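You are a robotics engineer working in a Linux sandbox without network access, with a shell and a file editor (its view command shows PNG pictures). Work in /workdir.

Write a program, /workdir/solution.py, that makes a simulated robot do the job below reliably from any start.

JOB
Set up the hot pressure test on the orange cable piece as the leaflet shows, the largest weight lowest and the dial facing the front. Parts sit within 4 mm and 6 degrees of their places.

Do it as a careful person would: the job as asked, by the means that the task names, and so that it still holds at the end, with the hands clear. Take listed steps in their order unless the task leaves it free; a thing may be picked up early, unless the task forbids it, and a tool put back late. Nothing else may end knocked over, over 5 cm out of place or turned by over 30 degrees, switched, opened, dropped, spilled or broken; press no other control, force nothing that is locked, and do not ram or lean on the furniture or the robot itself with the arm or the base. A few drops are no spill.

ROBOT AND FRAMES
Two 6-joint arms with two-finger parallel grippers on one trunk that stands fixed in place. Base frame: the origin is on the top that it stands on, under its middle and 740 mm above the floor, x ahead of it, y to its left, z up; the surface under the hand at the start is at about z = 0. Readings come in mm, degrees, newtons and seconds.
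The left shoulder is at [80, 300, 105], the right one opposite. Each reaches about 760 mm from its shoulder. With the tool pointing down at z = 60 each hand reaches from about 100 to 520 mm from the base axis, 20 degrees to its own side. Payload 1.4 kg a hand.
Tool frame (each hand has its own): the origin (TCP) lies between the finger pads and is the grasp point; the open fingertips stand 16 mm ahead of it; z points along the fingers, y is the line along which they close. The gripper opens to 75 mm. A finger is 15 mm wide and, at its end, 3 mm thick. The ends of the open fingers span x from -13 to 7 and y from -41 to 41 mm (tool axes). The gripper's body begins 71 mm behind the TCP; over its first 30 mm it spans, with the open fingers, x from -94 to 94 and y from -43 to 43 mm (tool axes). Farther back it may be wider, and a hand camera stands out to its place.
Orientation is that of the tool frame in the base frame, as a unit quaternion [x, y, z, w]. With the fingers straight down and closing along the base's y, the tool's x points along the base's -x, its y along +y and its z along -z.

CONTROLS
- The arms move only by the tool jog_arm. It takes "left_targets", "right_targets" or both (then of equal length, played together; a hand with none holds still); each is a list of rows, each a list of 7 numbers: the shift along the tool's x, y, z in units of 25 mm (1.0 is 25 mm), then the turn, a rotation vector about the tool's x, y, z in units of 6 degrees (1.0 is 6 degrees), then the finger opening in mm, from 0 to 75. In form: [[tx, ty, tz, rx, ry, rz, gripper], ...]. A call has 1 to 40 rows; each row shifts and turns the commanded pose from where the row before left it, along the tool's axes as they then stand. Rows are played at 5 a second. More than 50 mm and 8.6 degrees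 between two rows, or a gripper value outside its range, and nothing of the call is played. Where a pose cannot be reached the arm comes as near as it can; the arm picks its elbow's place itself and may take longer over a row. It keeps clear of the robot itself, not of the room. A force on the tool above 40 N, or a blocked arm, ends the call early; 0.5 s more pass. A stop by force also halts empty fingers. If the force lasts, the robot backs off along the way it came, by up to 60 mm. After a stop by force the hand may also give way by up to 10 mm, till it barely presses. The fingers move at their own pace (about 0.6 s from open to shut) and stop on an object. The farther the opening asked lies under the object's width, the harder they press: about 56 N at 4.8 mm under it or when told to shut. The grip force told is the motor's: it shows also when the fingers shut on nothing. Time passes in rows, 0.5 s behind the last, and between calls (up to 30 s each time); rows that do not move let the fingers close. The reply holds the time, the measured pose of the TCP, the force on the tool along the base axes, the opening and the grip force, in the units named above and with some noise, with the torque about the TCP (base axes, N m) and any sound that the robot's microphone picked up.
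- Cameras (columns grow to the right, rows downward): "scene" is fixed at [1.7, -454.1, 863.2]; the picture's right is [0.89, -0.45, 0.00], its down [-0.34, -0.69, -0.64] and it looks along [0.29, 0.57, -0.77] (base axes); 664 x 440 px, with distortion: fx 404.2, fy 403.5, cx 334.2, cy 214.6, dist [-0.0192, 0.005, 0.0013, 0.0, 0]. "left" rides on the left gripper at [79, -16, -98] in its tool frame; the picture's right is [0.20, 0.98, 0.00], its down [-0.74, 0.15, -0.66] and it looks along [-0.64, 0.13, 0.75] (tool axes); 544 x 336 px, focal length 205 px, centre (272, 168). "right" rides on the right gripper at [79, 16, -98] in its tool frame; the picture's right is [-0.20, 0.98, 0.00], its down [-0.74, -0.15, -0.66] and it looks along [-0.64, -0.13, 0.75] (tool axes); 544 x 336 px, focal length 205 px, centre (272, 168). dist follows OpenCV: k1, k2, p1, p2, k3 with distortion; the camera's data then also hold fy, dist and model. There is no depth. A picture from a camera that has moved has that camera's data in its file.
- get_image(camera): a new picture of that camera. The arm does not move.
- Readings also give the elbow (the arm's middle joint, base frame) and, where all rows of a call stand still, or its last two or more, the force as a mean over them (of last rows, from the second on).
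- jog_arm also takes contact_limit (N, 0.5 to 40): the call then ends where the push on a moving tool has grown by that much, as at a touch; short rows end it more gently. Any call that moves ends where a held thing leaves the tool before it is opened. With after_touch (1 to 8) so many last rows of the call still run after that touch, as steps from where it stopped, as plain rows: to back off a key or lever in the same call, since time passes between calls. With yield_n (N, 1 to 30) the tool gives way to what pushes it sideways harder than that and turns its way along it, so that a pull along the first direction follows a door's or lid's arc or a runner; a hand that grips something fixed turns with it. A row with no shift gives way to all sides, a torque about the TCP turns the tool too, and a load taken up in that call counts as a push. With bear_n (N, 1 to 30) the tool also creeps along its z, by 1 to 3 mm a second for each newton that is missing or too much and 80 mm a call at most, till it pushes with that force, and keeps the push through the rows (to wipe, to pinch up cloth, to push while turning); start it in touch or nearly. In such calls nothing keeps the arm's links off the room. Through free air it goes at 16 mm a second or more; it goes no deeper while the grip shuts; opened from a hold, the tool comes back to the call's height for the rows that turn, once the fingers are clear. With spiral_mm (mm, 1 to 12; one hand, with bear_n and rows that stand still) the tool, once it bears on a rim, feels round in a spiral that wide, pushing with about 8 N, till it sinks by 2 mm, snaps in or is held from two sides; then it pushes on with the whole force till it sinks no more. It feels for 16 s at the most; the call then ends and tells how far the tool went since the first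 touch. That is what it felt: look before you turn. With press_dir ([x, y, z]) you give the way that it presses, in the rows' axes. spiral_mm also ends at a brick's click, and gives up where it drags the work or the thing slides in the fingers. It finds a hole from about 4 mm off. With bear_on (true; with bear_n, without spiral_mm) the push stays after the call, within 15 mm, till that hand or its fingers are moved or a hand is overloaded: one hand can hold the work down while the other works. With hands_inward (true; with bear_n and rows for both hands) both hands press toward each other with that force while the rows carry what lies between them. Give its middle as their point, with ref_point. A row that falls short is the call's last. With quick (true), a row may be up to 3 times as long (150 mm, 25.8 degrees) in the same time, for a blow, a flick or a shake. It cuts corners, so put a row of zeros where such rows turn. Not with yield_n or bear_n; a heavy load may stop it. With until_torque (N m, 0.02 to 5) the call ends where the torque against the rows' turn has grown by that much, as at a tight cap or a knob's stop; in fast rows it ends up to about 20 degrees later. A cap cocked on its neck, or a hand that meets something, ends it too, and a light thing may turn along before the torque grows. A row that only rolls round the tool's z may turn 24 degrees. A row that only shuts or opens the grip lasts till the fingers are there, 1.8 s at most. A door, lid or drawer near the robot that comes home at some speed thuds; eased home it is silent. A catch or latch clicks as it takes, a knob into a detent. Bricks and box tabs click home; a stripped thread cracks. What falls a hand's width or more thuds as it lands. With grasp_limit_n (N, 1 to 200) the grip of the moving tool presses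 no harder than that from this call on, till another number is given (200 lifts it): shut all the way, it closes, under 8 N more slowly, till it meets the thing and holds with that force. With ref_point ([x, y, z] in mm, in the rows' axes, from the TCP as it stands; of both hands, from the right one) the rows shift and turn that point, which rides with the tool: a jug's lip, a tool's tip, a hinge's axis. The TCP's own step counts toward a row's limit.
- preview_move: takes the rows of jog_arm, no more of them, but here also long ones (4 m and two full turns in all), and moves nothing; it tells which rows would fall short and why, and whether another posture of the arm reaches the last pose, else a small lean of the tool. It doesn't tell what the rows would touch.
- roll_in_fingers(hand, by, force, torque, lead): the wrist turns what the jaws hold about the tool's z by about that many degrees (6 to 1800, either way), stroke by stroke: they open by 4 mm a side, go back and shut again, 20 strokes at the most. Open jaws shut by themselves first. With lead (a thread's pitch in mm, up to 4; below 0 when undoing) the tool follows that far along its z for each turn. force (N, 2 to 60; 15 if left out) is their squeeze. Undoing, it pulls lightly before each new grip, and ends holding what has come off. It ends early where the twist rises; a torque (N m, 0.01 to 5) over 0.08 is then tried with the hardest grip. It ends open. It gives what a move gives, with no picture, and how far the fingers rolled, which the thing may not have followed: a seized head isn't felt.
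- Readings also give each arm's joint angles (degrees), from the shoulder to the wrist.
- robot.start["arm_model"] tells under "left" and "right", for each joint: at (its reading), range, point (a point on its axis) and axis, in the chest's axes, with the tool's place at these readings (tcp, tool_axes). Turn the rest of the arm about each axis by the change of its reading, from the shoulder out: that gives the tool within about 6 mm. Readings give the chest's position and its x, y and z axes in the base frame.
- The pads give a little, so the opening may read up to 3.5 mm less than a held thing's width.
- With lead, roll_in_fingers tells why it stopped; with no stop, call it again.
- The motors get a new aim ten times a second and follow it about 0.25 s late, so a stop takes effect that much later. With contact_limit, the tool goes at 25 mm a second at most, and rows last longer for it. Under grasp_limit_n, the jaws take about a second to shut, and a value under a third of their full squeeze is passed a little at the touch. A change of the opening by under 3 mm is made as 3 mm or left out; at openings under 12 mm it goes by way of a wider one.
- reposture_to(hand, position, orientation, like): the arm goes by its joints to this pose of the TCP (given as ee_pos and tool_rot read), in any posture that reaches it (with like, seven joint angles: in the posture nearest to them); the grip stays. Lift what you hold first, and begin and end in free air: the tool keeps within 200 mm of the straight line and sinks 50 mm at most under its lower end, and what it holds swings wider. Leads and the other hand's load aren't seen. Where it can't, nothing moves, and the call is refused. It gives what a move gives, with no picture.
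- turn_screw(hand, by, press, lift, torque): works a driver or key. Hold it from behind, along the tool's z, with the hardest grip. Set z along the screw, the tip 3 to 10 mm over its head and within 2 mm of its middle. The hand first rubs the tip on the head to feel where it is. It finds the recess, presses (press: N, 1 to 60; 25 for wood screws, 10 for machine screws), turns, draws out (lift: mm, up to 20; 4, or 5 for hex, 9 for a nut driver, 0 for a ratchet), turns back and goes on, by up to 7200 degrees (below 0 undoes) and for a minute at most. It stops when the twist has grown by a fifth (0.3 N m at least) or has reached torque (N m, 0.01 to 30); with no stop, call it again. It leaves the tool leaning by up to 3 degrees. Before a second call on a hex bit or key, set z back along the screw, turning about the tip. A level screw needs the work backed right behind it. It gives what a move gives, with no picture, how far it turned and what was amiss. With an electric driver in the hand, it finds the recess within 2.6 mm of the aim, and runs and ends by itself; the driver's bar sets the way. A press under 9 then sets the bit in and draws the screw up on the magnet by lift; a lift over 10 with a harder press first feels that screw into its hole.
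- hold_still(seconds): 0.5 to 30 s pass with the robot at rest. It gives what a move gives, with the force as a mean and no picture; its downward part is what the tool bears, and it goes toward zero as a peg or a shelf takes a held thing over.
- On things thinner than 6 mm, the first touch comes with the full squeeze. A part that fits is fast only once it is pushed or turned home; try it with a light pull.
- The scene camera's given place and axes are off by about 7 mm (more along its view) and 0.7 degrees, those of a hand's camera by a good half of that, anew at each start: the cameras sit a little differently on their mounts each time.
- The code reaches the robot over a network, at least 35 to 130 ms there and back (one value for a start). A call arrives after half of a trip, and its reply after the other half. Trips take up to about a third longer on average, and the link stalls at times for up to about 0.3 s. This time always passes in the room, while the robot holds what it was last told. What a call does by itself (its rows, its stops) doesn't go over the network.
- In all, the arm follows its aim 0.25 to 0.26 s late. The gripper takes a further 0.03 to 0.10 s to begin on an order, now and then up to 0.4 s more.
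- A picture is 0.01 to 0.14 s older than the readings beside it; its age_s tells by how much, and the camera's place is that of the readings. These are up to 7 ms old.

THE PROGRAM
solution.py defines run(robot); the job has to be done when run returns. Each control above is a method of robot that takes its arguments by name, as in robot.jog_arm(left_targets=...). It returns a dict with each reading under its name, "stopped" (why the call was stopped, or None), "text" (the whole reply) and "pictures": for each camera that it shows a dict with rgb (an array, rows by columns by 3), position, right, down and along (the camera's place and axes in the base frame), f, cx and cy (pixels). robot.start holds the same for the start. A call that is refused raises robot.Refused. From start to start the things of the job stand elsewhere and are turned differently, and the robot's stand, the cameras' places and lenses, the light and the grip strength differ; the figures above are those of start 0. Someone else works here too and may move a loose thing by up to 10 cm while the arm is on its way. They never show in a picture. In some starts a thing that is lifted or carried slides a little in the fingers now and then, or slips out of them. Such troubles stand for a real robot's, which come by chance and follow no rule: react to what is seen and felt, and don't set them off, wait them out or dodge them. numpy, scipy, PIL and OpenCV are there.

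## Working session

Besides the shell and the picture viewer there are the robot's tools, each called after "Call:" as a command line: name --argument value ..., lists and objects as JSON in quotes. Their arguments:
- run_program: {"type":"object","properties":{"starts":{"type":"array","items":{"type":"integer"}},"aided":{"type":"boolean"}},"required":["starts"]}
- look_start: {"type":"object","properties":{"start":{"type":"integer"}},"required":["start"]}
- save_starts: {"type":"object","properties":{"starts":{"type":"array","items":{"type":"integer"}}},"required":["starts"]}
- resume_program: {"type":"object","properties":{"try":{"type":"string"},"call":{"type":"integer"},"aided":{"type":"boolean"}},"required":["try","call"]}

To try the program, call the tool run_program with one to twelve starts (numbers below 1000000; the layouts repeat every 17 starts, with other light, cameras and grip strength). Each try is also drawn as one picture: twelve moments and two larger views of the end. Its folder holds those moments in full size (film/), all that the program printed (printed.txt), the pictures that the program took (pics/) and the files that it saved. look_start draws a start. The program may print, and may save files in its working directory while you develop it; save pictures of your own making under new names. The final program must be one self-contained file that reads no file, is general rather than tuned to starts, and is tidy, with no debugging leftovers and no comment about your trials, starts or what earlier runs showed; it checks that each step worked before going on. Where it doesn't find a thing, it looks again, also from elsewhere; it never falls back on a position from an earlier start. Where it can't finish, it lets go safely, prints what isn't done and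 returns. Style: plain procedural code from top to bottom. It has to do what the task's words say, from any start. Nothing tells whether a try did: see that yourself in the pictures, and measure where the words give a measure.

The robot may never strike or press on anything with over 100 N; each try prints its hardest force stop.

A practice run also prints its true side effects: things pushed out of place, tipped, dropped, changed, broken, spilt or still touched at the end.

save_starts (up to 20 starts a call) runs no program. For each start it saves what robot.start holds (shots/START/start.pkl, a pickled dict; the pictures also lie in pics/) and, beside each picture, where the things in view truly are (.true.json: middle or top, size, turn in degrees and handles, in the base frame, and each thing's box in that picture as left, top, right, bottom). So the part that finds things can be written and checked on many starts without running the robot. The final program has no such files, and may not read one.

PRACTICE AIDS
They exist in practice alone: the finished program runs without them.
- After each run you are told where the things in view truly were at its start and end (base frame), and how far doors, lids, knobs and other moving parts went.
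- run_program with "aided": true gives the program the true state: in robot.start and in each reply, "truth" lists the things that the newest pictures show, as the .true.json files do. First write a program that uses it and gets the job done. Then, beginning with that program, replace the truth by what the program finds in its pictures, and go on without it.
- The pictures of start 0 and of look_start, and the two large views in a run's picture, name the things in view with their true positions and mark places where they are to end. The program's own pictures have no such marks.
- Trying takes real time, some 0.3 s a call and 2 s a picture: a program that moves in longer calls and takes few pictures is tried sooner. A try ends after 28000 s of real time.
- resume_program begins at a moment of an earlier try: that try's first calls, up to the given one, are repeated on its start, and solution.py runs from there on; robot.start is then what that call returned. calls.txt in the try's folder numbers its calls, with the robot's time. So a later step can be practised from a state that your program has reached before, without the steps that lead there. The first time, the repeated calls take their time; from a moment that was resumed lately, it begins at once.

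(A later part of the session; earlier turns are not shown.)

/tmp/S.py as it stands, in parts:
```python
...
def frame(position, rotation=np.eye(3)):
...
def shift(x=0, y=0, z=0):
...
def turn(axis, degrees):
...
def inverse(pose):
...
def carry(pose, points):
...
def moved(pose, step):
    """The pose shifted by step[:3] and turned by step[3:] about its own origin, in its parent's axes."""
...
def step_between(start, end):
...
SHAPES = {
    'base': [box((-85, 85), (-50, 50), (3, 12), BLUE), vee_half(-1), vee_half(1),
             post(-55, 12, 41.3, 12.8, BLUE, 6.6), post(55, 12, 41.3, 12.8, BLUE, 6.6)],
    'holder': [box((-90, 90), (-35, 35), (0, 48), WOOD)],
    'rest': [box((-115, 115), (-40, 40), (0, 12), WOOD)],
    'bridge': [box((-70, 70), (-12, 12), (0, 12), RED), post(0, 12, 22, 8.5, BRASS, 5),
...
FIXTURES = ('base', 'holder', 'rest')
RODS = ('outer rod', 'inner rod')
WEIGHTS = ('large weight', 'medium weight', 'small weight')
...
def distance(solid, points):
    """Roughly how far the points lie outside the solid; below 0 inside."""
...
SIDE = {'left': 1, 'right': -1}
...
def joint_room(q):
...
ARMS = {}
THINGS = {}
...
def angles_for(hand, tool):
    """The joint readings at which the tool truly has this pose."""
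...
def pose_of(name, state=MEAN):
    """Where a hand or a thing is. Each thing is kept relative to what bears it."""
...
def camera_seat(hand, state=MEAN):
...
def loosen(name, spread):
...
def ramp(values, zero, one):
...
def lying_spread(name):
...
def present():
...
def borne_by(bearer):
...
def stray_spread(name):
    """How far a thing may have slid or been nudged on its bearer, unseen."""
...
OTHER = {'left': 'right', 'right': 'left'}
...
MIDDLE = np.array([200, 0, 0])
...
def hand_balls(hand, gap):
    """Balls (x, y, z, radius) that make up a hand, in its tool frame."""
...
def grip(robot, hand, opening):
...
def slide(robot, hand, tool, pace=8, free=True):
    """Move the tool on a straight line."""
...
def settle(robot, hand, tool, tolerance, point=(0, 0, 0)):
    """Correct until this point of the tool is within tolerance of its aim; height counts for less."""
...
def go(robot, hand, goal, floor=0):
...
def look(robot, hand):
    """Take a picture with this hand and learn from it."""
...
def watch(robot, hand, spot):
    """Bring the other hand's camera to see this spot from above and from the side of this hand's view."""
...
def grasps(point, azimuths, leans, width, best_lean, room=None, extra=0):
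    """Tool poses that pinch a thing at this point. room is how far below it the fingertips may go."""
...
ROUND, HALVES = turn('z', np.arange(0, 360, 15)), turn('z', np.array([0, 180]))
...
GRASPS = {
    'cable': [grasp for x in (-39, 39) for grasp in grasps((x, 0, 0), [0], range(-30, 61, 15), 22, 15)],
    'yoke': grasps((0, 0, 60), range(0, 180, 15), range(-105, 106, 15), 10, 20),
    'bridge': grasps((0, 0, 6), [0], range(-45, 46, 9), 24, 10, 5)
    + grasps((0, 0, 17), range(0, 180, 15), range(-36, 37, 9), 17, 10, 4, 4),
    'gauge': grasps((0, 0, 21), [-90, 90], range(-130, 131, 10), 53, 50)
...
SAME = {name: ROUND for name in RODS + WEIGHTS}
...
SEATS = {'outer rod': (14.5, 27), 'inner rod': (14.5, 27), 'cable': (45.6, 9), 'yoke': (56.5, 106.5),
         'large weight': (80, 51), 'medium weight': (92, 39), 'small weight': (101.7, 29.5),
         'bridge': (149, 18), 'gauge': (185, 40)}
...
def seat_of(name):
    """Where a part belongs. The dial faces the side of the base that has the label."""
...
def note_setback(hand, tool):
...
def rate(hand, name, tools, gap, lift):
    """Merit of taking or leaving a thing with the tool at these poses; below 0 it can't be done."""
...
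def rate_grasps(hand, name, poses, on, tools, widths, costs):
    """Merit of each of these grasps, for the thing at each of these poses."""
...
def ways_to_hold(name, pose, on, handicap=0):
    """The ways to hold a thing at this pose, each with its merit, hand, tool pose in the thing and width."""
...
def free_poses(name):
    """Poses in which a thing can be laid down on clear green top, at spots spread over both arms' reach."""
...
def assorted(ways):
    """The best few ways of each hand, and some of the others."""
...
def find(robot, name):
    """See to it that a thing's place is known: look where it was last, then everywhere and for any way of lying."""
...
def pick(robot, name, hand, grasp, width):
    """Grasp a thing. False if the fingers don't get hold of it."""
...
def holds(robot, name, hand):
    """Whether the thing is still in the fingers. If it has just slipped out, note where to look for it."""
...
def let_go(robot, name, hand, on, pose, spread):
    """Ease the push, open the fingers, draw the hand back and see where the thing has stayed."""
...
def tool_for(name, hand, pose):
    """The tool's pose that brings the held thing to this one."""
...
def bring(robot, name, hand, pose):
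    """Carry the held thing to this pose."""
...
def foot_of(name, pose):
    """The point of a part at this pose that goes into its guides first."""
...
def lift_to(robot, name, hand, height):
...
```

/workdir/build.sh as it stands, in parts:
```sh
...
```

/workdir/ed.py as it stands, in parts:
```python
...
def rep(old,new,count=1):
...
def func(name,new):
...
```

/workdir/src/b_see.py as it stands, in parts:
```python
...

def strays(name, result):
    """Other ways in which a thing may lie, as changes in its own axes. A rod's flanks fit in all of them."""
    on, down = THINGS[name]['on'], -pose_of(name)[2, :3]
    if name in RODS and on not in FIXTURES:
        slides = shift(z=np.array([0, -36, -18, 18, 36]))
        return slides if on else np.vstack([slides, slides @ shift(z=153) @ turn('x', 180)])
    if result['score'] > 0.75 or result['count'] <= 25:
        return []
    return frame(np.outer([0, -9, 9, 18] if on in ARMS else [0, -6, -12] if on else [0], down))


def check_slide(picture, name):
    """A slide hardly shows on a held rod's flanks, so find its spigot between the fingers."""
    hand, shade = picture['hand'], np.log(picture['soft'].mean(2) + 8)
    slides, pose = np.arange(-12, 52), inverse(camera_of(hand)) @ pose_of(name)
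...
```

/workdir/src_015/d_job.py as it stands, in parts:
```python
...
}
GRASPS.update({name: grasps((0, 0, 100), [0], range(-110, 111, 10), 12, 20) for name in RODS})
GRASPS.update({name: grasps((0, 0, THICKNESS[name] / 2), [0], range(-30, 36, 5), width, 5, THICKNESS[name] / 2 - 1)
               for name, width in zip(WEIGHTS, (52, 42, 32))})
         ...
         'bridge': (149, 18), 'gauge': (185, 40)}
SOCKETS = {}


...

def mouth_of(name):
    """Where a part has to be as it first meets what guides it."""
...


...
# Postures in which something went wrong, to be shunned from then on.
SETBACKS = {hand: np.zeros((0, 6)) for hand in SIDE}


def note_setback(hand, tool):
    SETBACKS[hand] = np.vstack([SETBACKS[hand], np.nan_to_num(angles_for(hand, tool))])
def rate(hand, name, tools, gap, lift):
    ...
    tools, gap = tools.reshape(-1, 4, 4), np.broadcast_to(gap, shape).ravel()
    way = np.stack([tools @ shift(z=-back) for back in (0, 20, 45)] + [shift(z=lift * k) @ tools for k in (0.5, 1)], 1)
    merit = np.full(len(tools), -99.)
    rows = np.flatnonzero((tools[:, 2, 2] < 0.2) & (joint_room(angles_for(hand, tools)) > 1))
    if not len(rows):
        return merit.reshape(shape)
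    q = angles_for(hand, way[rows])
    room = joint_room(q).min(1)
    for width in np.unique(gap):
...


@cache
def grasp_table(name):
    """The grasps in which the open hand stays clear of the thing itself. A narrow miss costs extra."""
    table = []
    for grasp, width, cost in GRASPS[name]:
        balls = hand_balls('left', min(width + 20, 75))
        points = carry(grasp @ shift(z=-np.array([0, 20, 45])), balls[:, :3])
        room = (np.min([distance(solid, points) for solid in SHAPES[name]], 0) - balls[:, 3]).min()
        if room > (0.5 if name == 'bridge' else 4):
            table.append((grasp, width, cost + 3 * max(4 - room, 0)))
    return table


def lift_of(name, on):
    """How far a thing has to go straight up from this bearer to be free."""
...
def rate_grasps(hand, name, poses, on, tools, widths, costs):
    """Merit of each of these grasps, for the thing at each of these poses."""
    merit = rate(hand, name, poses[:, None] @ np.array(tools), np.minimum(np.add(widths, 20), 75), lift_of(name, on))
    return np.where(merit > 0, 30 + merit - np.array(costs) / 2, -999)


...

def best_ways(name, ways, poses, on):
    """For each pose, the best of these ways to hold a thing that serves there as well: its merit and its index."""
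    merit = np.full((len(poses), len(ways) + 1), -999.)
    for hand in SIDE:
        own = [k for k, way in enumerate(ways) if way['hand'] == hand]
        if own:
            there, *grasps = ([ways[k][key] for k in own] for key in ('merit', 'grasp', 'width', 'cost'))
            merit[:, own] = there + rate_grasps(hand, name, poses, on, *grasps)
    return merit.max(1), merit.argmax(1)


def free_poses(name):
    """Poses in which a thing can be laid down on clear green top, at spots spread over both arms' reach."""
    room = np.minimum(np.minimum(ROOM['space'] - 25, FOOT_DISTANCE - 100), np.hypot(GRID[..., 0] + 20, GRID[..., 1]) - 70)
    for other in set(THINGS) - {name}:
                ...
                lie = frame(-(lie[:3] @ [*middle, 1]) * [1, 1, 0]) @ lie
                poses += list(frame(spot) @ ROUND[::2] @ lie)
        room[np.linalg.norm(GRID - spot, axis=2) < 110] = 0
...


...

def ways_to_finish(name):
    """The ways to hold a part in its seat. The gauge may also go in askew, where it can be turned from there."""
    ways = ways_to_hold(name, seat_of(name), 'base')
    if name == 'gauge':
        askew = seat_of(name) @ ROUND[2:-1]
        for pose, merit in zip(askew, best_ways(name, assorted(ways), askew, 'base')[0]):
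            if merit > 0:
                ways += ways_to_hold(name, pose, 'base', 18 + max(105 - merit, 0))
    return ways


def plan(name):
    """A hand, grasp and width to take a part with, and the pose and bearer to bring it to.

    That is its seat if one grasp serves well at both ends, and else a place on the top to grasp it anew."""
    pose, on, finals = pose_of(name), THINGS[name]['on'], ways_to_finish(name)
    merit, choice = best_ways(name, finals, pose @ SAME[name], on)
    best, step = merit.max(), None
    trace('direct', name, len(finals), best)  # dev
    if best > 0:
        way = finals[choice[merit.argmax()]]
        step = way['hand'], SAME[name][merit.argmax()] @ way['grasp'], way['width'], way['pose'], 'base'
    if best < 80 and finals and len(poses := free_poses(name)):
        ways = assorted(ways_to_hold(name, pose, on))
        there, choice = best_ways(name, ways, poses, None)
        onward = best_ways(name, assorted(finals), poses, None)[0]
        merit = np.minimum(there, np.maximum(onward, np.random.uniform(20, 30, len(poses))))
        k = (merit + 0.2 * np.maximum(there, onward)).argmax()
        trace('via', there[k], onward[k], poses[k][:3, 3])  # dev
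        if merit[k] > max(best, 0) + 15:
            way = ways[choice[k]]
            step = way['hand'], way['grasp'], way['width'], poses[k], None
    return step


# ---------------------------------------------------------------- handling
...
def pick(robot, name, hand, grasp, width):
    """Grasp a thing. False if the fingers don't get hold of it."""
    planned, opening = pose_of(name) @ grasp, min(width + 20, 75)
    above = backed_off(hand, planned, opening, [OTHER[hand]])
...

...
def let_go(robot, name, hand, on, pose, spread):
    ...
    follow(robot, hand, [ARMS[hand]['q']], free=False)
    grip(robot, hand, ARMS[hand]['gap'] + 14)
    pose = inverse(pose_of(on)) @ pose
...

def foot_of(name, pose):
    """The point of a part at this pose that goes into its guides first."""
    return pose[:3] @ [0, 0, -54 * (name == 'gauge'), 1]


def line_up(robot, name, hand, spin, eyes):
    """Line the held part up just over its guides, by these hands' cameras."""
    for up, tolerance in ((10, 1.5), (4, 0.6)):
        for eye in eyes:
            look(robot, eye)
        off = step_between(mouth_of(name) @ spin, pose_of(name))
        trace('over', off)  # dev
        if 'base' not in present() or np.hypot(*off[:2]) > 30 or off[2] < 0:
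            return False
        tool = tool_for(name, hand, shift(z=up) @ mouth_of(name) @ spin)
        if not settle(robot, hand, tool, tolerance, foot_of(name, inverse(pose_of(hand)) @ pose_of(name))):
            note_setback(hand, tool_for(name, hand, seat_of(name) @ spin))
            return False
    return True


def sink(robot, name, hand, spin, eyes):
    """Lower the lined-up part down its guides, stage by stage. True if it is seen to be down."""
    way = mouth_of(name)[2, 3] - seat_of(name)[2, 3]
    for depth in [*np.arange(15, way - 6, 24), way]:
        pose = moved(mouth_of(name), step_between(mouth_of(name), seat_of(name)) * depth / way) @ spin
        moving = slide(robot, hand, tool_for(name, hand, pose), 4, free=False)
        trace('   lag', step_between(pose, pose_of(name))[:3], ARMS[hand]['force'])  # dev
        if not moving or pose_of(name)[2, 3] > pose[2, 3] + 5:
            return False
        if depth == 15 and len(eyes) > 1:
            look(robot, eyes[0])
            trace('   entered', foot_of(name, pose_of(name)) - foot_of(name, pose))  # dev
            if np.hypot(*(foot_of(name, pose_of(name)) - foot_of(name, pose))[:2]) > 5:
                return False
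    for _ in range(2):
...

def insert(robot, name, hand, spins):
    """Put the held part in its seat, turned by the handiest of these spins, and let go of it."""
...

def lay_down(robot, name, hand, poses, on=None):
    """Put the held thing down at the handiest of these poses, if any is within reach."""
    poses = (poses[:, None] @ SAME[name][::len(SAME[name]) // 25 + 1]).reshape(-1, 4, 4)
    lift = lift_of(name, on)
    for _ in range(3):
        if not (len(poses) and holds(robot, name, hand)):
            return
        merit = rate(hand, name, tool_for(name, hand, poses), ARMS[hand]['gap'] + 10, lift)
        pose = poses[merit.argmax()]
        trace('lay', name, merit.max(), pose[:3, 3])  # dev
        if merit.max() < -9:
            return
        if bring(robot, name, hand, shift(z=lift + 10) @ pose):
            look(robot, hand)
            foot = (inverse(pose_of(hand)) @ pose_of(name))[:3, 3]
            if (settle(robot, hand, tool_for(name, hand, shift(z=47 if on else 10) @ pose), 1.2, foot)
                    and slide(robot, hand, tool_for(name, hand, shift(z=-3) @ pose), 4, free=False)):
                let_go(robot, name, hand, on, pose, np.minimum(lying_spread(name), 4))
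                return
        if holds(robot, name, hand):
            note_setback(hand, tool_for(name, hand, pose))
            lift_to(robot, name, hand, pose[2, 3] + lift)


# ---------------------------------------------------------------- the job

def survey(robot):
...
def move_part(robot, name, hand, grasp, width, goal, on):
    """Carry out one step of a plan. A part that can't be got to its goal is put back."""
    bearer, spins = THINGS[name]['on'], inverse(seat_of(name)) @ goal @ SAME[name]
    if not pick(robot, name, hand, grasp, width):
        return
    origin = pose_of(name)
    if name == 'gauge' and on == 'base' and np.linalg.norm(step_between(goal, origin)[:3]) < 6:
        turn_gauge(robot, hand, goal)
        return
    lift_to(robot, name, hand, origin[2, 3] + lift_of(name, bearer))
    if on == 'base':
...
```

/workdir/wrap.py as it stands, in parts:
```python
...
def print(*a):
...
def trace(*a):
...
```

View /workdir/v/a.png

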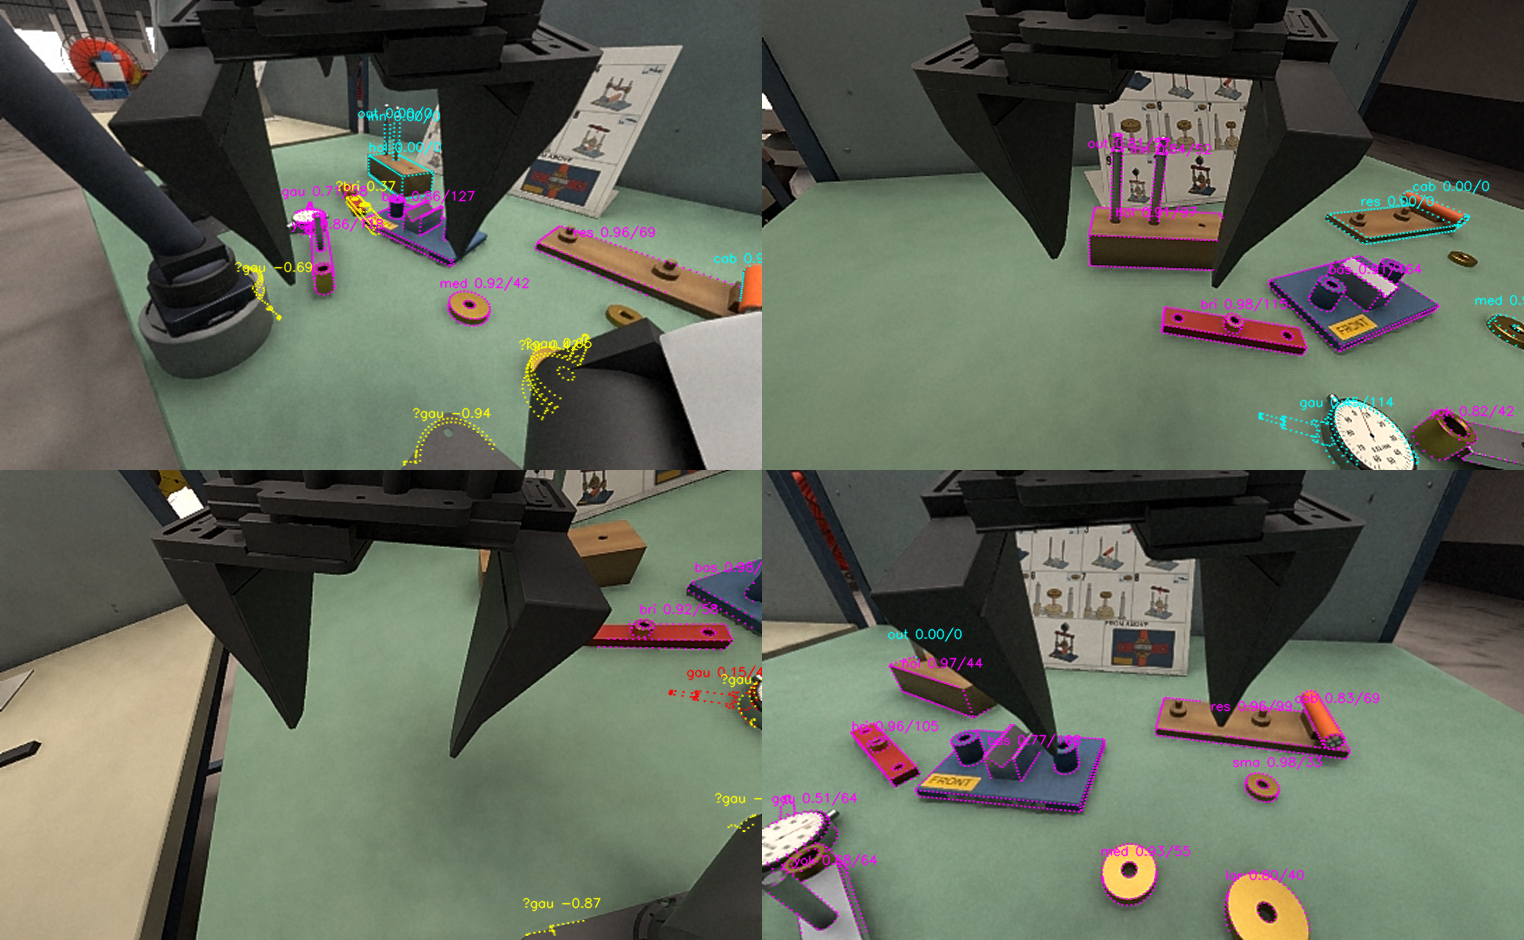

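```bash
cd /workdir && export OMP_NUM_THREADS=1 && cat > e.py <<'E'
from ed import *
func('strays','''
def strays(name, result):
    """Other ways in which a thing may lie, as changes in its own axes. A rod's flanks fit in all of them."""
    on, down, along = THINGS[name]['on'], -pose_of(name)[2, :3], np.array([0, -36, -18, 18, 36])
    if name in RODS and on not in FIXTURES and result['count'] > 25:
        return shift(z=along) if on else np.vstack([shift(z=along), shift(z=153 + along) @ turn('x', 180)])
    if result['score'] > 0.75 or result['count'] <= 25:
        return []
    if on:
        return frame(np.outer([0, -9, 9, 18] if on in ARMS else [0, -6, -12], down))
    if name == 'gauge':
        return shift(z=21) @ turn('y', np.arange(0, 360, 24)) @ shift(z=-21)
    return shift(along[:1 if name in WEIGHTS else None])
''')
# grasps
rep("""GRASPS.update({name: grasps((0, 0, 100), [0], range(-110, 111, 10), 12, 20) for name in RODS})""",
"""GRASPS.update({name: grasps((0, 0, 100), [0], range(-110, 111, 10), 12, 20)
               + grasps((0, 0, 75), [0], range(40, 111, 10), 12, 20) for name in RODS})""")
rep("range(-30, 36, 5), width","range(-30, 41, 5), width")
func('grasp_table','''
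def grasp_table(name):
    """The grasps in which the open hand clears the thing. A narrow miss or a poor view of its foot costs extra."""
    table = []
    for grasp, width, cost in GRASPS[name]:
        balls = hand_balls('left', min(width + 20, 75))
        points = carry(grasp @ shift(z=-np.array([0, 20, 45])), balls[:, :3])
        room = (np.min([distance(solid, points) for solid in SHAPES[name]], 0) - balls[:, 3]).min()
        _, along, depth = foot_of(name, inverse(grasp @ camera_seat('left')))
        if room > (0.5 if name == 'bridge' else 4):
            table.append((grasp, width, cost + 3 * max(4 - room, 0) + 10 * ramp(abs(along) / max(depth, 1), 0.5, 0.8)))
    return table
''')
func('lift_of','''
def lift_of(name, on, pose):
    """How far a thing at this pose has to go straight up to be free of this bearer."""
    if on == 'base':
        return seat_of(name)[2, 3] + SEATS[name][1] + 12 - pose[2, 3]
    return 52 if on == 'holder' else 30


def opening_for(width, on):
    return np.minimum(np.add(width, 10 if on == 'base' else 20), 75)
''')
rep("""    merit = rate(hand, name, poses[:, None] @ np.array(tools), np.minimum(np.add(widths, 20), 75), lift_of(name, on))""",
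"""    merit = rate(hand, name, poses[:, None] @ np.array(tools), opening_for(widths, on), lift_of(name, on, poses[0]))""")
rep("""    rows = np.flatnonzero((tools[:, 2, 2] < 0.2) & (joint_room(angles_for(hand, tools)) > 1))
""","""    rows = np.flatnonzero((tools[:, 2, 2] < 0.2) & (carry(tools, OUTPOSTS)[..., 2].min(1) > -5))
    rows = rows[joint_room(angles_for(hand, tools[rows])) > 1]
""")
rep("""    way = np.stack([tools @ shift(z=-back) for back in (0, 20, 45)] + [shift(z=lift * k) @ tools for k in (0.5, 1)], 1)
""","")
rep("""    q = angles_for(hand, way[rows])
""","""    q = angles_for(hand, np.stack([tools[rows] @ shift(z=-back) for back in (0, 20, 45)]
                                  + [shift(z=lift * share) @ tools[rows] for share in (0.5, 1)], 1))
""")
rep("""SETBACKS = {hand: np.zeros((0, 6)) for hand in SIDE}
""","""SETBACKS = {hand: np.zeros((0, 6)) for hand in SIDE}
# The points of a hand that are the first to meet the top.
OUTPOSTS = np.array([[x, y, z] for x, z in ((0, 16), (-94, -66), (95, -98)) for y in (-16, 16)], float)
""")
func('ways_to_finish','''
def ways_to_finish(name):
    """The ways to hold a part in its seat. If need be, a weight slides the last bit by itself, and the gauge
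    goes in askew and is turned from there."""
    ways = ways_to_hold(name, seat_of(name), 'base')
    if name in WEIGHTS:
        ways += ways_to_hold(name, shift(z=9) @ seat_of(name), 'base', 12)
    if name == 'gauge':
        askew = seat_of(name) @ ROUND[2:-1]
        for pose, merit in zip(askew, best_ways(name, assorted(ways), askew, 'base')[0]):
            if merit > 0:
                ways += ways_to_hold(name, pose, 'base', 18 + max(105 - merit, 0))
    return ways
''')
rep("""                poses += list(frame(spot) @ ROUND[::2] @ lie)""","""                poses += list(frame(spot) @ ROUND[::24 if name in WEIGHTS else 2] @ lie)""")
func('best_ways','''
def best_ways(name, ways, poses, on):
    """For each pose, the best of these ways to hold a thing that serves there too: merit, index and spin."""
    spins = SAME[name]
    merit = np.full((len(poses) * len(spins), len(ways) + 1), -999.)
    for hand in SIDE:
        own = [k for k, way in enumerate(ways) if way['hand'] == hand]
        if own:
            there, *grasps = ([ways[k][key] for k in own] for key in ('merit', 'grasp', 'width', 'cost'))
            merit[:, own] = there + rate_grasps(hand, name, (poses[:, None] @ spins).reshape(-1, 4, 4), on, *grasps)
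    merit = merit.reshape(len(poses), -1)
    spin, index = np.divmod(merit.argmax(1), len(ways) + 1)
    return merit.max(1), index, spins[spin]
''')
func('plan','''
def plan(name):
    """A hand, grasp and width to take a part with, and the pose and bearer to bring it to.

    That is its seat if one grasp serves well at both ends, and else a place on the top to grasp it anew."""
    pose, on, finals, step = pose_of(name), THINGS[name]['on'], ways_to_finish(name), None
    (best,), (index,), (spin,) = best_ways(name, finals, pose[None], on)
    trace('direct', name, len(finals), best)  # dev
    if best > 0:
        way = finals[index]
        step = way['hand'], spin @ way['grasp'], way['width'], way['pose'], 'base'
    if best < 80 and finals and len(poses := free_poses(name)):
        ways = assorted(ways_to_hold(name, pose, on))
        there, choice, _ = best_ways(name, ways, poses, None)
        onward = best_ways(name, assorted(finals), poses, None)[0]
        halfway = np.random.uniform(20, 25, len(poses)) + 10 * ramp(np.linalg.norm(poses[:, :3, 3] - MIDDLE, axis=1), 500, 0)
        merit = np.minimum(there, np.maximum(onward, halfway))
        k = (merit + 0.2 * np.maximum(there, onward)).argmax()
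        trace('via', there[k], onward[k], poses[k][:3, 3])  # dev
        if merit[k] > max(best, 0) + 15:
            way = ways[choice[k]]
            step = way['hand'], way['grasp'], way['width'], poses[k], None
    return step
''')
rep("""    planned, opening = pose_of(name) @ grasp, min(width + 20, 75)""","""    planned, opening = pose_of(name) @ grasp, opening_for(width, THINGS[name]['on'])""")
rep("""    grip(robot, hand, ARMS[hand]['gap'] + 14)""","""    grip(robot, hand, opening_for(ARMS[hand]['gap'] + 1, on))""")
func('foot_of','')
rep("""def mouth_of(name):""",'''def foot_of(name, pose):
    """The point of a part at this pose that goes into its guides first."""
    return pose[:3] @ [0, 0, -54 * (name == 'gauge'), 1]


def mouth_of(name):''')
func('line_up','''
def line_up(robot, name, hand, spin, eyes):
    """Line the held part up just over its guides, by these hands' cameras."""
    for up, tolerance, looks in ((10, 1.5, eyes[:-1]), (4, 0.6, eyes)):
        for eye in looks:
            look(robot, eye)
        off = step_between(mouth_of(name) @ spin, pose_of(name))
        trace('over', off)  # dev
        if 'base' not in present() or np.hypot(*off[:2]) > 30 or off[2] < 0:
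            return False
        tool = tool_for(name, hand, shift(z=up) @ mouth_of(name) @ spin)
        if not settle(robot, hand, tool, tolerance, foot_of(name, inverse(pose_of(hand)) @ pose_of(name))):
            note_setback(hand, tool_for(name, hand, seat_of(name) @ spin))
            return False
    return True


def lower(robot, name, hand, pose, slack):
    """Lower the held thing to within slack of this pose. Friction holds a stretched arm back by several
    millimetres, so aim deeper until the thing gets there or the hand bears down on something."""
    deeper = 0
    for _ in range(4):
        moving = slide(robot, hand, tool_for(name, hand, shift(z=-deeper) @ pose), 4, free=False)
        lag = pose_of(name)[2, 3] - pose[2, 3]
        trace('   lag', step_between(pose, pose_of(name))[:3], ARMS[hand]['force'])  # dev
        if not moving or lag < slack or ARMS[hand]['force'][2] > 4.5 or deeper + lag > 24:
            break
        deeper += min(lag, 6)
    return moving and lag < slack
''')
func('sink','''
def sink(robot, name, hand, spin, eyes, short):
    """Lower the lined-up part down its guides, to so far short of its seat. True if it can be let go."""
    way = mouth_of(name)[2, 3] - seat_of(name)[2, 3]
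    for depth in np.arange(15, way - short - 6, 24):
        pose = moved(mouth_of(name), step_between(mouth_of(name), seat_of(name)) * depth / way) @ spin
        if not lower(robot, name, hand, pose, 5):
            return False
        if depth == 15 and len(eyes) > 1:
            look(robot, eyes[0])
            trace('   entered', foot_of(name, pose_of(name)) - foot_of(name, pose))  # dev
            if np.hypot(*(foot_of(name, pose_of(name)) - foot_of(name, pose))[:2]) > 5:
                return False
    for _ in range(2):
        lower(robot, name, hand, shift(z=short - 1) @ seat_of(name) @ spin, 2.5)
        look(robot, eyes[0])
        off = foot_of(name, pose_of(name)) - foot_of(name, seat_of(name))
        trace('down', step_between(seat_of(name) @ spin, pose_of(name)), ARMS[hand]['force'])  # dev
        if off[2] < np.clip(way / 3, 3.5, 13):
            return np.hypot(*off[:2]) < 7
    return False
''')
func('insert','''
def insert(robot, name, hand, goal):
    """Put the held part down its guides to the goal, turned in the handiest way, and let go of it."""
    short, spins = goal[2, 3] - seat_of(name)[2, 3], frame([0, 0, 0], (inverse(seat_of(name)) @ goal)[:3, :3]) @ SAME[name]
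    for attempt in range(4):
        if not (holds(robot, name, hand) and find(robot, 'base')):
            return
        tools = tool_for(name, hand, shift(z=short) @ seat_of(name) @ spins)
        merit = rate(hand, name, tools, ARMS[hand]['gap'] + 10, lift_of(name, 'base', goal))
        spin = spins[merit.argmax()]
        trace('insert', name, 'merit', merit.max())  # dev
        if merit.max() < -9:
            return
        if not bring(robot, name, hand, shift(z=24) @ mouth_of(name) @ spin):
            note_setback(hand, tools[merit.argmax()])
            continue
        in_view = look(robot, hand)['seen'].get(GUIDES[name]) and name != 'gauge'
        watched = (attempt or not in_view) and watch(robot, hand, foot_of(name, mouth_of(name)))
        eyes = [OTHER[hand], hand] if watched else [hand]
        down = line_up(robot, name, hand, spin, eyes) and sink(robot, name, hand, spin, eyes, short)
        for part in borne_by('base'):
            loosen(part, [0.4, 0.4, 0.2, 0.4, 0.4, 0.3])
        if not holds(robot, name, hand):
            return
        if down:
            pose = shift(z=seat_of(name)[2, 3] - pose_of(name)[2, 3]) @ pose_of(name)
            let_go(robot, name, hand, 'base', pose, [1.5, 1.5, 2, 1.5, 1.5, 2])
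            return
        print(f'The {name} did not go in.')
        loosen(name, 0.5 * stray_spread(name))
        lift_to(robot, name, hand, mouth_of(name)[2, 3] + 20)
    note_setback(hand, tools[merit.argmax()])
''')
rep("""SOCKETS = {}
""","""GUIDES = dict(zip(SEATS, ['base'] * 3 + [RODS[0]] + ['yoke'] * 3 + [RODS[0], 'bridge']))
SOCKETS = {}
""")
func('lay_down','''
def lay_down(robot, name, hand, poses, on=None):
    """Put the held thing down at the handiest of these poses, if any is within reach."""
    poses = (poses[:, None] @ SAME[name]).reshape(-1, 4, 4)
    for _ in range(3):
        if not (len(poses) and holds(robot, name, hand)):
            return
        lift = lift_of(name, on, poses[0])
        merit = rate(hand, name, tool_for(name, hand, poses), ARMS[hand]['gap'] + 10, lift)
        pose = poses[merit.argmax()]
        trace('lay', name, merit.max(), pose[:3, 3])  # dev
        if merit.max() < -9:
            return
        local = inverse(pose_of(on)) @ pose
        if bring(robot, name, hand, shift(z=lift + 10) @ pose):
            look(robot, hand)
            pose, foot = pose_of(on) @ local, (inverse(pose_of(hand)) @ pose_of(name))[:3, 3]
            if settle(robot, hand, tool_for(name, hand, shift(z=47 if on else 10) @ pose), 1.2, foot):
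                lower(robot, name, hand, shift(z=-1) @ pose, 2.5)
            if holds(robot, name, hand) and pose_of(name)[2, 3] < pose[2, 3] + 8:
                let_go(robot, name, hand, on, pose, np.minimum(lying_spread(name), 4))
                return
        if holds(robot, name, hand):
            note_setback(hand, tool_for(name, hand, pose))
            lift_to(robot, name, hand, pose[2, 3] + lift)
''')
rep("""    bearer, spins = THINGS[name]['on'], inverse(seat_of(name)) @ goal @ SAME[name]
    if not pick(robot, name, hand, grasp, width):
        return
    origin = pose_of(name)
""","""    bearer, from_seat = THINGS[name]['on'], inverse(seat_of(name)) @ goal
    if not pick(robot, name, hand, grasp, width):
        return
    origin, goal = pose_of(name), seat_of(name) @ from_seat if on else goal
""")
rep("origin[2, 3] + lift_of(name, bearer))","origin[2, 3] + lift_of(name, bearer, origin))")
rep("        insert(robot, name, hand, spins)","        insert(robot, name, hand, goal)")
E
python e.py && (python sim.py 0,1,2,3,4,5,6,7,8 > /tmp/s1.txt 2>&1 & python sim.py 9,10,11,12,13,14,15,16 > /tmp/s2.txt 2>&1; wait; cat /tmp/s1.txt /tmp/s2.txt); python sv.py 012_start9,015_start10
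```

```text
0 out:l112/10 inn:l114/10 cab:r100/45 yok:l110/30 lar:l103/15 med:l101/10 sma:l98/35 bri:l93/36B gau:l89/90 12s
1 out:l111/10 inn:l114/20 cab:r100/45 yok:l111/30 lar:l103/20 med:l101/10 sma:r100/25 bri:r107/36B gau:l96/70 11s
2 out:l110/10 inn:l113/20 cab:r98/0 yok:l109/30 lar:r102/20 med:l101/10 sma:l101/15 bri:r107/36B gau:r>top0/30,r96/60 14s
3 out:l111/10 inn:l114/10 cab:r100/45 yok:r103/30 lar:r103/20 med:r101/20 sma:r101/15 bri:l105/18B gau:l>seat68/50,l109/40 16s
4 out:r82/60 inn:r107/50 cab:r98/15 yok:l93/45 lar:l91/30 med:l95/40 sma:r98/40 bri:l>top0/36B,l103/36B gau:r>top37/40,l95/70 12s
5 out:l106/50 inn:r113/20 cab:r99/15 yok:r>top0/25,r108/45 lar:r102/15 med:r91/0 sma:r100/15 bri:r84/27B gau:l>seat66/60,l101/80 8s
6 out:l112/10 inn:l114/10 cab:r99/45 yok:r109/45 lar:r102/20 med:l101/10 sma:r100/25 bri:l107/27B gau:l>top0/30,l86/90 11s
7 out:l111/10 inn:l114/10 cab:r100/45 yok:r110/45 lar:l103/20 med:l101/10 sma:r100/25 bri:l107/27B gau:l>top59/20,l97/50 11s
no large weight
8 out:l112/10 inn:l114/10 cab:r100/45 yok:l107/30 med:l106/15 sma:r100/20 bri:l105/18B gau:l96/60 11s
9 out:l109/20 inn:l113/20 cab:r99/45 yok:l109/45 lar:r93/30 med:l101/15 sma:r101/15 bri:r108/27B gau:r87/90 13s
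10 out:l112/10 inn:l114/10 cab:l94/52 yok:l110/30 lar:l103/15 med:l101/10 sma:l100/30 bri:l98/27B gau:l>top0/30,r89/80 13s
11 out:l111/10 inn:l114/10 cab:r98/0 yok:r108/45 lar:r100/15 med:r101/15 sma:r100/15 bri:r98/36B gau:r>seat68/100,l111/30 14s
12 out:l111/20 inn:l114/20 cab:r100/45 yok:l109/30 lar:l103/20 med:l101/10 sma:r100/25 bri:l107/27B gau:l97/50 10s
13 out:l109/40 inn:l114/20 cab:r100/45 yok:r108/30 lar:r103/15 med:r101/10 sma:r101/15 bri:r106/27B gau:l>top70/30,r94/70 12s
14 out:l110/10 inn:l113/10 cab:r100/45 yok:r93/60 lar:l103/20 med:l101/10 sma:l100/20 bri:r106/36B gau:l93/80 13s
15 out:l112/10 inn:l114/10 cab:l97/47 yok:l108/30 lar:l103/15 med:l101/10 sma:l100/25 bri:l105/27B gau:l95/70 12s
no large weight
16 out:l110/20 inn:l114/10 cab:r97/0 yok:r108/30 med:r106/15 sma:r101/15 bri:r107/27B gau:l>top0/0,l87/50 14s
012_start9 13 missing [] {'res': 1, 'hol': 2, 'out': 2, 'inn': 2, 'cab': 3, 'bas': 5, 'yok': 5, 'med': 5, 'gau': 5, 'bri': 6, 'sma': 8, 'lar': 12} bad [('yoke', array([-2.,  2., -0., -2.,  3.]))]
015_start10 7 missing [] {'yok': 0, 'res': 1, 'gau': 2, 'cab': 3, 'med': 4, 'sma': 4, 'bas': 5, 'lar': 5, 'hol': 6, 'bri': 6, 'out': 6, 'inn': 6} bad [('cable', array([  7., -11.,  -0.,   0.,   1.]))]
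```

```bash
cd /workdir && bash build.sh && cat > tr.sh <<'E'
#!/bin/bash
# summary of a run's trace
for r in "$@"; do echo "== $r"; grep -E "plan |slipped|slid|did not|stopped|met some|flipped|Not done|Trace|lay " runs/$r/trace.txt | sed -E 's/\[([0-9]+) [0-9]+s\] +/\1:/; s/ weight//; s/ rod//; s/PRINT //; s/plan //; s/ [0-9]+ base lean / /; s/(\.[0-9])[0-9]+/\1/g; s/left/l/; s/right/r/; s/; the commanded.*//' | tr '\n' '|'; echo; done
E
chmod +x tr.sh
```

```text
(no output)
```

Call:
run_program --starts '[0,20,4,5,6,8,9,11]' --aided true

```text
start 0: the program ran to its end; ended at 560 s after 309 calls; force stops 0; side effects: none; picture: runs/016_start0/film.png
truly, at the start (base frame, mm): guide rod middle [388.0, 454.0, 83.0], turned -104.0 degrees; guide rod middle [376.0, 406.0, 83.0], turned -104.0 degrees; cable test piece middle [412.0, -302.0, 31.0], turned -7.0 degrees; load yoke middle [469.0, 67.0, 37.0], turned 174.0 degrees; large ring weight middle [165.0, -126.0, 6.0], turned -69.0 degrees; medium ring weight middle [286.0, -73.0, 5.0], turned -113.0 degrees; small ring weight middle [140.0, -208.0, 4.0], turned -76.0 degrees; gauge bridge middle [153.0, 290.0, 11.0], turned -78.0 degrees; dent gauge middle [394.0, 265.0, 10.0], turned -35.0 degrees; drilled plywood holder middle [373.0, 396.0, 24.0], turned -104.0 degrees; plywood yoke rest middle [423.0, -215.0, 17.0], turned -97.0 degrees; pressure rig base middle [300.0, 80.0, 22.0], turned -90.0 degrees; leaflet middle [669.0, 93.0, 133.0], turned -92.0 degrees
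truly, at the end (base frame, mm): guide rod middle [300.0, 25.0, 91.0], turned 149.0 degrees; guide rod middle [300.0, 135.0, 91.0], turned -153.0 degrees; cable test piece middle [300.0, 80.0, 46.0], turned 0.0 degrees; load yoke middle [300.0, 80.0, 94.0], turned -90.0 degrees; large ring weight middle [300.0, 81.0, 86.0], turned -62.0 degrees; medium ring weight middle [300.0, 81.0, 97.0], turned -133.0 degrees; small ring weight middle [300.0, 80.0, 106.0], turned 78.0 degrees; gauge bridge middle [300.0, 80.0, 160.0], turned -90.0 degrees; dent gauge middle [394.0, 265.0, 10.0], turned -35.0 degrees; drilled plywood holder middle [373.0, 396.0, 24.0], turned -104.0 degrees; plywood yoke rest middle [423.0, -215.0, 17.0], turned -97.0 degrees; pressure rig base middle [300.0, 80.0, 22.0], turned -90.0 degrees
Not done: gauge not in place.

start 20: the program ran to its end; ended at 614 s after 357 calls; force stops 0; side effects: none; picture: runs/016_start20/film.png
truly, at the start (base frame, mm): guide rod middle [408.0, 367.0, 83.0], turned -99.0 degrees; guide rod middle [400.0, 317.0, 83.0], turned -99.0 degrees; cable test piece middle [442.0, -343.0, 31.0], turned 6.0 degrees; load yoke middle [199.0, -310.0, 37.0], turned -89.0 degrees; large ring weight middle [333.0, -258.0, 6.0], turned -80.0 degrees; medium ring weight middle [404.0, -69.0, 5.0], turned -153.0 degrees; small ring weight middle [256.0, -198.0, 4.0], turned -99.0 degrees; gauge bridge middle [265.0, 325.0, 11.0], turned 22.0 degrees; dent gauge middle [463.0, 57.0, 10.0], turned 34.0 degrees; drilled plywood holder middle [398.0, 308.0, 24.0], turned -99.0 degrees; plywood yoke rest middle [433.0, -256.0, 17.0], turned -84.0 degrees; pressure rig base middle [300.0, 30.0,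 22.0], turned -90.0 degrees; leaflet middle [610.0, 13.0, 133.0], turned -89.0 degrees
truly, at the end (base frame, mm): guide rod middle [300.0, -25.0, 91.0], turned 151.0 degrees; guide rod middle [300.0, 85.0, 91.0], turned -134.0 degrees; cable test piece middle [300.0, 30.0, 46.0], turned 0.0 degrees; load yoke middle [300.0, 30.0, 94.0], turned 90.0 degrees; large ring weight middle [300.0, 30.0, 86.0], turned 86.0 degrees; medium ring weight middle [299.0, 30.0, 97.0], turned -104.0 degrees; small ring weight middle [299.0, 30.0, 106.0], turned -101.0 degrees; gauge bridge middle [300.0, 30.0, 160.0], turned -89.0 degrees; dent gauge middle [301.0, 30.0, 185.0], turned -91.0 degrees; drilled plywood holder middle [398.0, 307.0, 24.0], turned -99.0 degrees; plywood yoke rest middle [433.0, -257.0, 17.0], turned -84.0 degrees; pressure rig base middle [300.0, 30.0, 22.0], turned -90.0 degrees
The cable did not go in.
The test is set up.

start 4: the program ran to its end; ended at 983 s after 565 calls; force stops 0; side effects: none; picture: runs/016_start4/film.png
truly, at the start (base frame, mm): guide rod middle [695.0, -137.0, 83.0], turned -166.0 degrees; guide rod middle [647.0, -149.0, 83.0], turned -166.0 degrees; cable test piece middle [133.0, -101.0, 31.0], turned -103.0 degrees; load yoke middle [77.0, 81.0, 37.0], turned 171.0 degrees; large ring weight middle [247.0, 19.0, 6.0], turned -155.0 degrees; medium ring weight middle [342.0, 58.0, 5.0], turned 139.0 degrees; small ring weight middle [146.0, 135.0, 4.0], turned -174.0 degrees; gauge bridge middle [621.0, 105.0, 11.0], turned -73.0 degrees; dent gauge middle [418.0, -156.0, 10.0], turned -59.0 degrees; leaflet middle [366.0, -373.0, 133.0], turned -176.0 degrees; plywood yoke rest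 middle [219.0, -121.0, 17.0], turned 167.0 degrees; pressure rig base middle [480.0, 0.0, 22.0], turned 180.0 degrees; drilled plywood holder middle [637.0, -151.0, 24.0], turned -166.0 degrees
truly, at the end (base frame, mm): guide rod middle [425.0, 1.0, 91.0], turned -149.0 degrees; guide rod middle [535.0, 1.0, 91.0], turned -119.0 degrees; cable test piece middle [480.0, 1.0, 46.0], turned -90.0 degrees; load yoke middle [480.0, 2.0, 94.0], turned 0.0 degrees; large ring weight middle [480.0, 2.0, 86.0], turned -35.0 degrees; medium ring weight middle [480.0, 2.0, 97.0], turned 98.0 degrees; small ring weight middle [480.0, 2.0, 106.0], turned 117.0 degrees; gauge bridge middle [445.0, -63.0, 43.0], turned -89.0 degrees; dent gauge middle [416.0, -162.0, 10.0], turned -61.0 degrees; leaflet middle [366.0, -373.0, 133.0], turned -176.0 degrees; plywood yoke rest middle [219.0, -121.0, 17.0], turned 167.0 degrees
The outer rod did not go in.
The outer rod did not go in.
The large weight did not go in.
The medium weight did not go in.
Not done: bridge, gauge not in place.

start 5: the program ran to its end; ended at 498 s after 271 calls; force stops 0; side effects: none; picture: runs/016_start5/film.png
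truly, at the start (base frame, mm): guide rod middle [351.0, 41.0, 83.0], turned -127.0 degrees; guide rod middle [321.0, 1.0, 83.0], turned -127.0 degrees; cable test piece middle [315.0, -559.0, 31.0], turned 8.0 degrees; load yoke middle [129.0, -678.0, 12.0], turned -154.0 degrees; large ring weight middle [150.0, -474.0, 6.0], turned 42.0 degrees; medium ring weight middle [140.0, -387.0, 5.0], turned -76.0 degrees; small ring weight middle [153.0, -577.0, 4.0], turned -100.0 degrees; gauge bridge middle [-22.0, -159.0, 11.0], turned -83.0 degrees; dent gauge middle [345.0, -205.0, 10.0], turned 154.0 degrees; leaflet middle [537.0, -282.0, 133.0], turned -98.0 degrees; plywood yoke rest middle [302.0, -472.0, 17.0], turned -82.0 degrees; pressure rig base middle [200.0, -220.0, 22.0], turned -90.0 degrees; drilled plywood holder middle [315.0, -7.0, 24.0], turned -127.0 degrees
truly, at the end (base frame, mm): guide rod middle [200.0, -275.0, 91.0], turned 149.0 degrees; guide rod middle [200.0, -165.0, 91.0], turned -166.0 degrees; cable test piece middle [198.0, -220.0, 46.0], turned 0.0 degrees; load yoke middle [460.0, 182.0, 12.0], turned -121.0 degrees; large ring weight middle [150.0, -474.0, 6.0], turned 42.0 degrees; medium ring weight middle [140.0, -387.0, 5.0], turned -76.0 degrees; small ring weight middle [153.0, -577.0, 4.0], turned -100.0 degrees; gauge bridge middle [-22.0, -159.0, 11.0], turned -83.0 degrees; dent gauge middle [345.0, -205.0, 10.0], turned 154.0 degrees; plywood yoke rest middle [302.0, -472.0, 17.0], turned -82.0 degrees; pressure rig base middle [200.0, -220.0, 22.0], turned -90.0 degrees; leaflet middle [537.0, -282.0, 133.0], turned -98.0 degrees
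Not done: yoke, large weight, medium weight, small weight, bridge, gauge not in place.

start 6: the program ran to its end; ended at 260 s after 109 calls; force stops 0; side effects: none; picture: runs/016_start6/film.png
truly, at the start (base frame, mm): guide rod middle [268.0, 423.0, 83.0], turned -80.0 degrees; guide rod middle [277.0, 374.0, 83.0], turned -80.0 degrees; cable test piece middle [379.0, -252.0, 31.0], turned -26.0 degrees; load yoke middle [508.0, -136.0, 40.0], turned 112.0 degrees; large ring weight middle [215.0, -200.0, 6.0], turned -105.0 degrees; medium ring weight middle [156.0, -53.0, 5.0], turned -65.0 degrees; small ring weight middle [283.0, -186.0, 4.0], turned -107.0 degrees; gauge bridge middle [378.0, 466.0, 11.0], turned 96.0 degrees; dent gauge middle [183.0, 66.0, 10.0], turned 90.0 degrees; plywood yoke rest middle [418.0, -174.0, 17.0], turned -116.0 degrees; drilled plywood holder middle [279.0, 364.0, 24.0], turned -80.0 degrees; pressure rig base middle [300.0, 80.0, 22.0], turned -90.0 degrees
truly, at the end (base frame, mm): guide rod middle [268.0, 423.0, 83.0], turned -80.0 degrees; guide rod middle [277.0, 374.0, 83.0], turned -80.0 degrees; cable test piece middle [379.0, -252.0, 31.0], turned -26.0 degrees; load yoke middle [508.0, -136.0, 40.0], turned 112.0 degrees; medium ring weight middle [156.0, -53.0, 5.0], turned -65.0 degrees; small ring weight middle [283.0, -186.0, 4.0], turned -107.0 degrees; gauge bridge middle [378.0, 466.0, 11.0], turned 96.0 degrees; dent gauge middle [183.0, 66.0, 10.0], turned 90.0 degrees; drilled plywood holder middle [279.0, 364.0, 24.0], turned -80.0 degrees; plywood yoke rest middle [418.0, -174.0, 17.0], turned -116.0 degrees; pressure rig base middle [300.0, 80.0, 22.0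], turned -90.0 degrees
Not done: outer rod, inner rod, cable, yoke, large weight, medium weight, small weight, bridge, gauge not in place.

start 8: the program ran to its end; ended at 529 s after 292 calls; force stops 0; side effects: none; picture: runs/016_start8/film.png
truly, at the start (base frame, mm): guide rod middle [384.0, 388.0, 83.0], turned -96.0 degrees; guide rod middle [379.0, 338.0, 83.0], turned -96.0 degrees; cable test piece middle [411.0, -268.0, 31.0], turned 0.0 degrees; load yoke middle [405.0, 131.0, 37.0], turned 66.0 degrees; medium ring weight middle [161.0, 24.0, 5.0], turned -96.0 degrees; small ring weight middle [286.0, -256.0, 4.0], turned -63.0 degrees; gauge bridge middle [125.0, 137.0, 11.0], turned -2.0 degrees; dent gauge middle [238.0, 392.0, 10.0], turned 170.0 degrees; drilled plywood holder middle [378.0, 328.0, 24.0], turned -96.0 degrees; plywood yoke rest middle [411.0, -180.0, 17.0], turned -90.0 degrees; pressure rig base middle [300.0, 80.0, 22.0], turned -90.0 degrees; leaflet middle [629.0, 63.0, 133.0], turned -88.0 degrees
truly, at the end (base frame, mm): guide rod middle [300.0, 25.0, 91.0], turned 150.0 degrees; guide rod middle [300.0, 135.0, 91.0], turned -135.0 degrees; load yoke middle [300.0, 80.0, 94.0], turned 90.0 degrees; small ring weight middle [300.0, 80.0, 106.0], turned -6.0 degrees; gauge bridge middle [301.0, 80.0, 160.0], turned -91.0 degrees; dent gauge middle [302.0, 80.0, 185.0], turned -90.0 degrees; drilled plywood holder middle [378.0, 328.0, 24.0], turned -96.0 degrees; plywood yoke rest middle [411.0, -181.0, 17.0], turned -90.0 degrees; pressure rig base middle [300.0, 80.0, 22.0], turned -90.0 degrees
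The test is set up.

start 9: the program ran to its end; ended at 646 s after 373 calls; force stops 1, the hardest at 40 N; side effects: none; picture: runs/016_start9/film.png
truly, at the start (base frame, mm): guide rod middle [475.0, 226.0, 83.0], turned -110.0 degrees; guide rod middle [458.0, 179.0, 83.0], turned -110.0 degrees; cable test piece middle [402.0, -371.0, 31.0], turned -5.0 degrees; load yoke middle [138.0, 22.0, 37.0], turned -122.0 degrees; large ring weight middle [180.0, -256.0, 6.0], turned -139.0 degrees; medium ring weight middle [199.0, -159.0, 5.0], turned -85.0 degrees; small ring weight middle [301.0, -282.0, 4.0], turned -104.0 degrees; gauge bridge middle [305.0, 155.0, 11.0], turned 60.0 degrees; dent gauge middle [167.0, 126.0, 10.0], turned -99.0 degrees; plywood yoke rest middle [410.0, -283.0, 17.0], turned -95.0 degrees; drilled plywood holder middle [455.0, 170.0, 24.0], turned -110.0 degrees; pressure rig base middle [300.0, -20.0, 22.0], turned -90.0 degrees; leaflet middle [659.0, -1.0, 133.0], turned -91.0 degrees
truly, at the end (base frame, mm): guide rod middle [300.0, -75.0, 91.0], turned -135.0 degrees; guide rod middle [300.0, 35.0, 91.0], turned -134.0 degrees; cable test piece middle [299.0, -20.0, 46.0], turned 0.0 degrees; load yoke middle [300.0, -20.0, 94.0], turned -90.0 degrees; large ring weight middle [299.0, -19.0, 86.0], turned -34.0 degrees; medium ring weight middle [299.0, -19.0, 97.0], turned -73.0 degrees; small ring weight middle [300.0, -20.0, 106.0], turned -81.0 degrees; gauge bridge middle [300.0, -20.0, 160.0], turned 90.0 degrees; dent gauge middle [301.0, -20.0, 185.0], turned -90.0 degrees; plywood yoke rest middle [411.0, -282.0, 17.0], turned -95.0 degrees; drilled plywood holder middle [455.0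, 170.0, 24.0], turned -110.0 degrees; pressure rig base middle [300.0, -20.0, 22.0], turned -90.0 degrees
The left arm stopped: stopped in row 6 (left hand): the force on the tool passed its limit at 40 N (the readings are from after the stop); the commanded pose is now the measured one
The test is set up.

start 11: the program ran to its end; ended at 613 s after 359 calls; force stops 0; side effects: none; picture: runs/016_start11/film.png
truly, at the start (base frame, mm): guide rod middle [299.0, 375.0, 83.0], turned -54.0 degrees; guide rod middle [329.0, 335.0, 83.0], turned -54.0 degrees; cable test piece middle [329.0, -361.0, 31.0], turned -13.0 degrees; load yoke middle [338.0, -194.0, 49.0], turned 151.0 degrees; large ring weight middle [140.0, -189.0, 6.0], turned -80.0 degrees; medium ring weight middle [216.0, -145.0, 5.0], turned 149.0 degrees; small ring weight middle [194.0, -338.0, 4.0], turned -71.0 degrees; gauge bridge middle [72.0, 158.0, 11.0], turned -1.0 degrees; dent gauge middle [402.0, 20.0, 10.0], turned 80.0 degrees; drilled plywood holder middle [335.0, 327.0, 24.0], turned -54.0 degrees; plywood yoke rest middle [348.0, -275.0, 17.0], turned -103.0 degrees; leaflet middle [610.0, 99.0, 133.0], turned -92.0 degrees; pressure rig base middle [250.0, 30.0, 22.0], turned -90.0 degrees
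truly, at the end (base frame, mm): guide rod middle [250.0, 85.0, 91.0], turned -103.0 degrees; load yoke middle [249.0, 30.0, 94.0], turned -90.0 degrees; medium ring weight middle [249.0, 30.0, 97.0], turned 154.0 degrees; small ring weight middle [249.0, 30.0, 106.0], turned 78.0 degrees; gauge bridge middle [250.0, 30.0, 160.0], turned -90.0 degrees; dent gauge middle [250.0, 30.0, 185.0], turned -90.0 degrees; drilled plywood holder middle [335.0, 326.0, 24.0], turned -54.0 degrees; plywood yoke rest middle [348.0, -272.0, 17.0], turned -103.0 degrees; pressure rig base middle [250.0, 30.0, 22.0], turned -90.0 degrees
The outer rod did not go in.
The right arm has met something.
The right arm has met something.
The test is set up.
```

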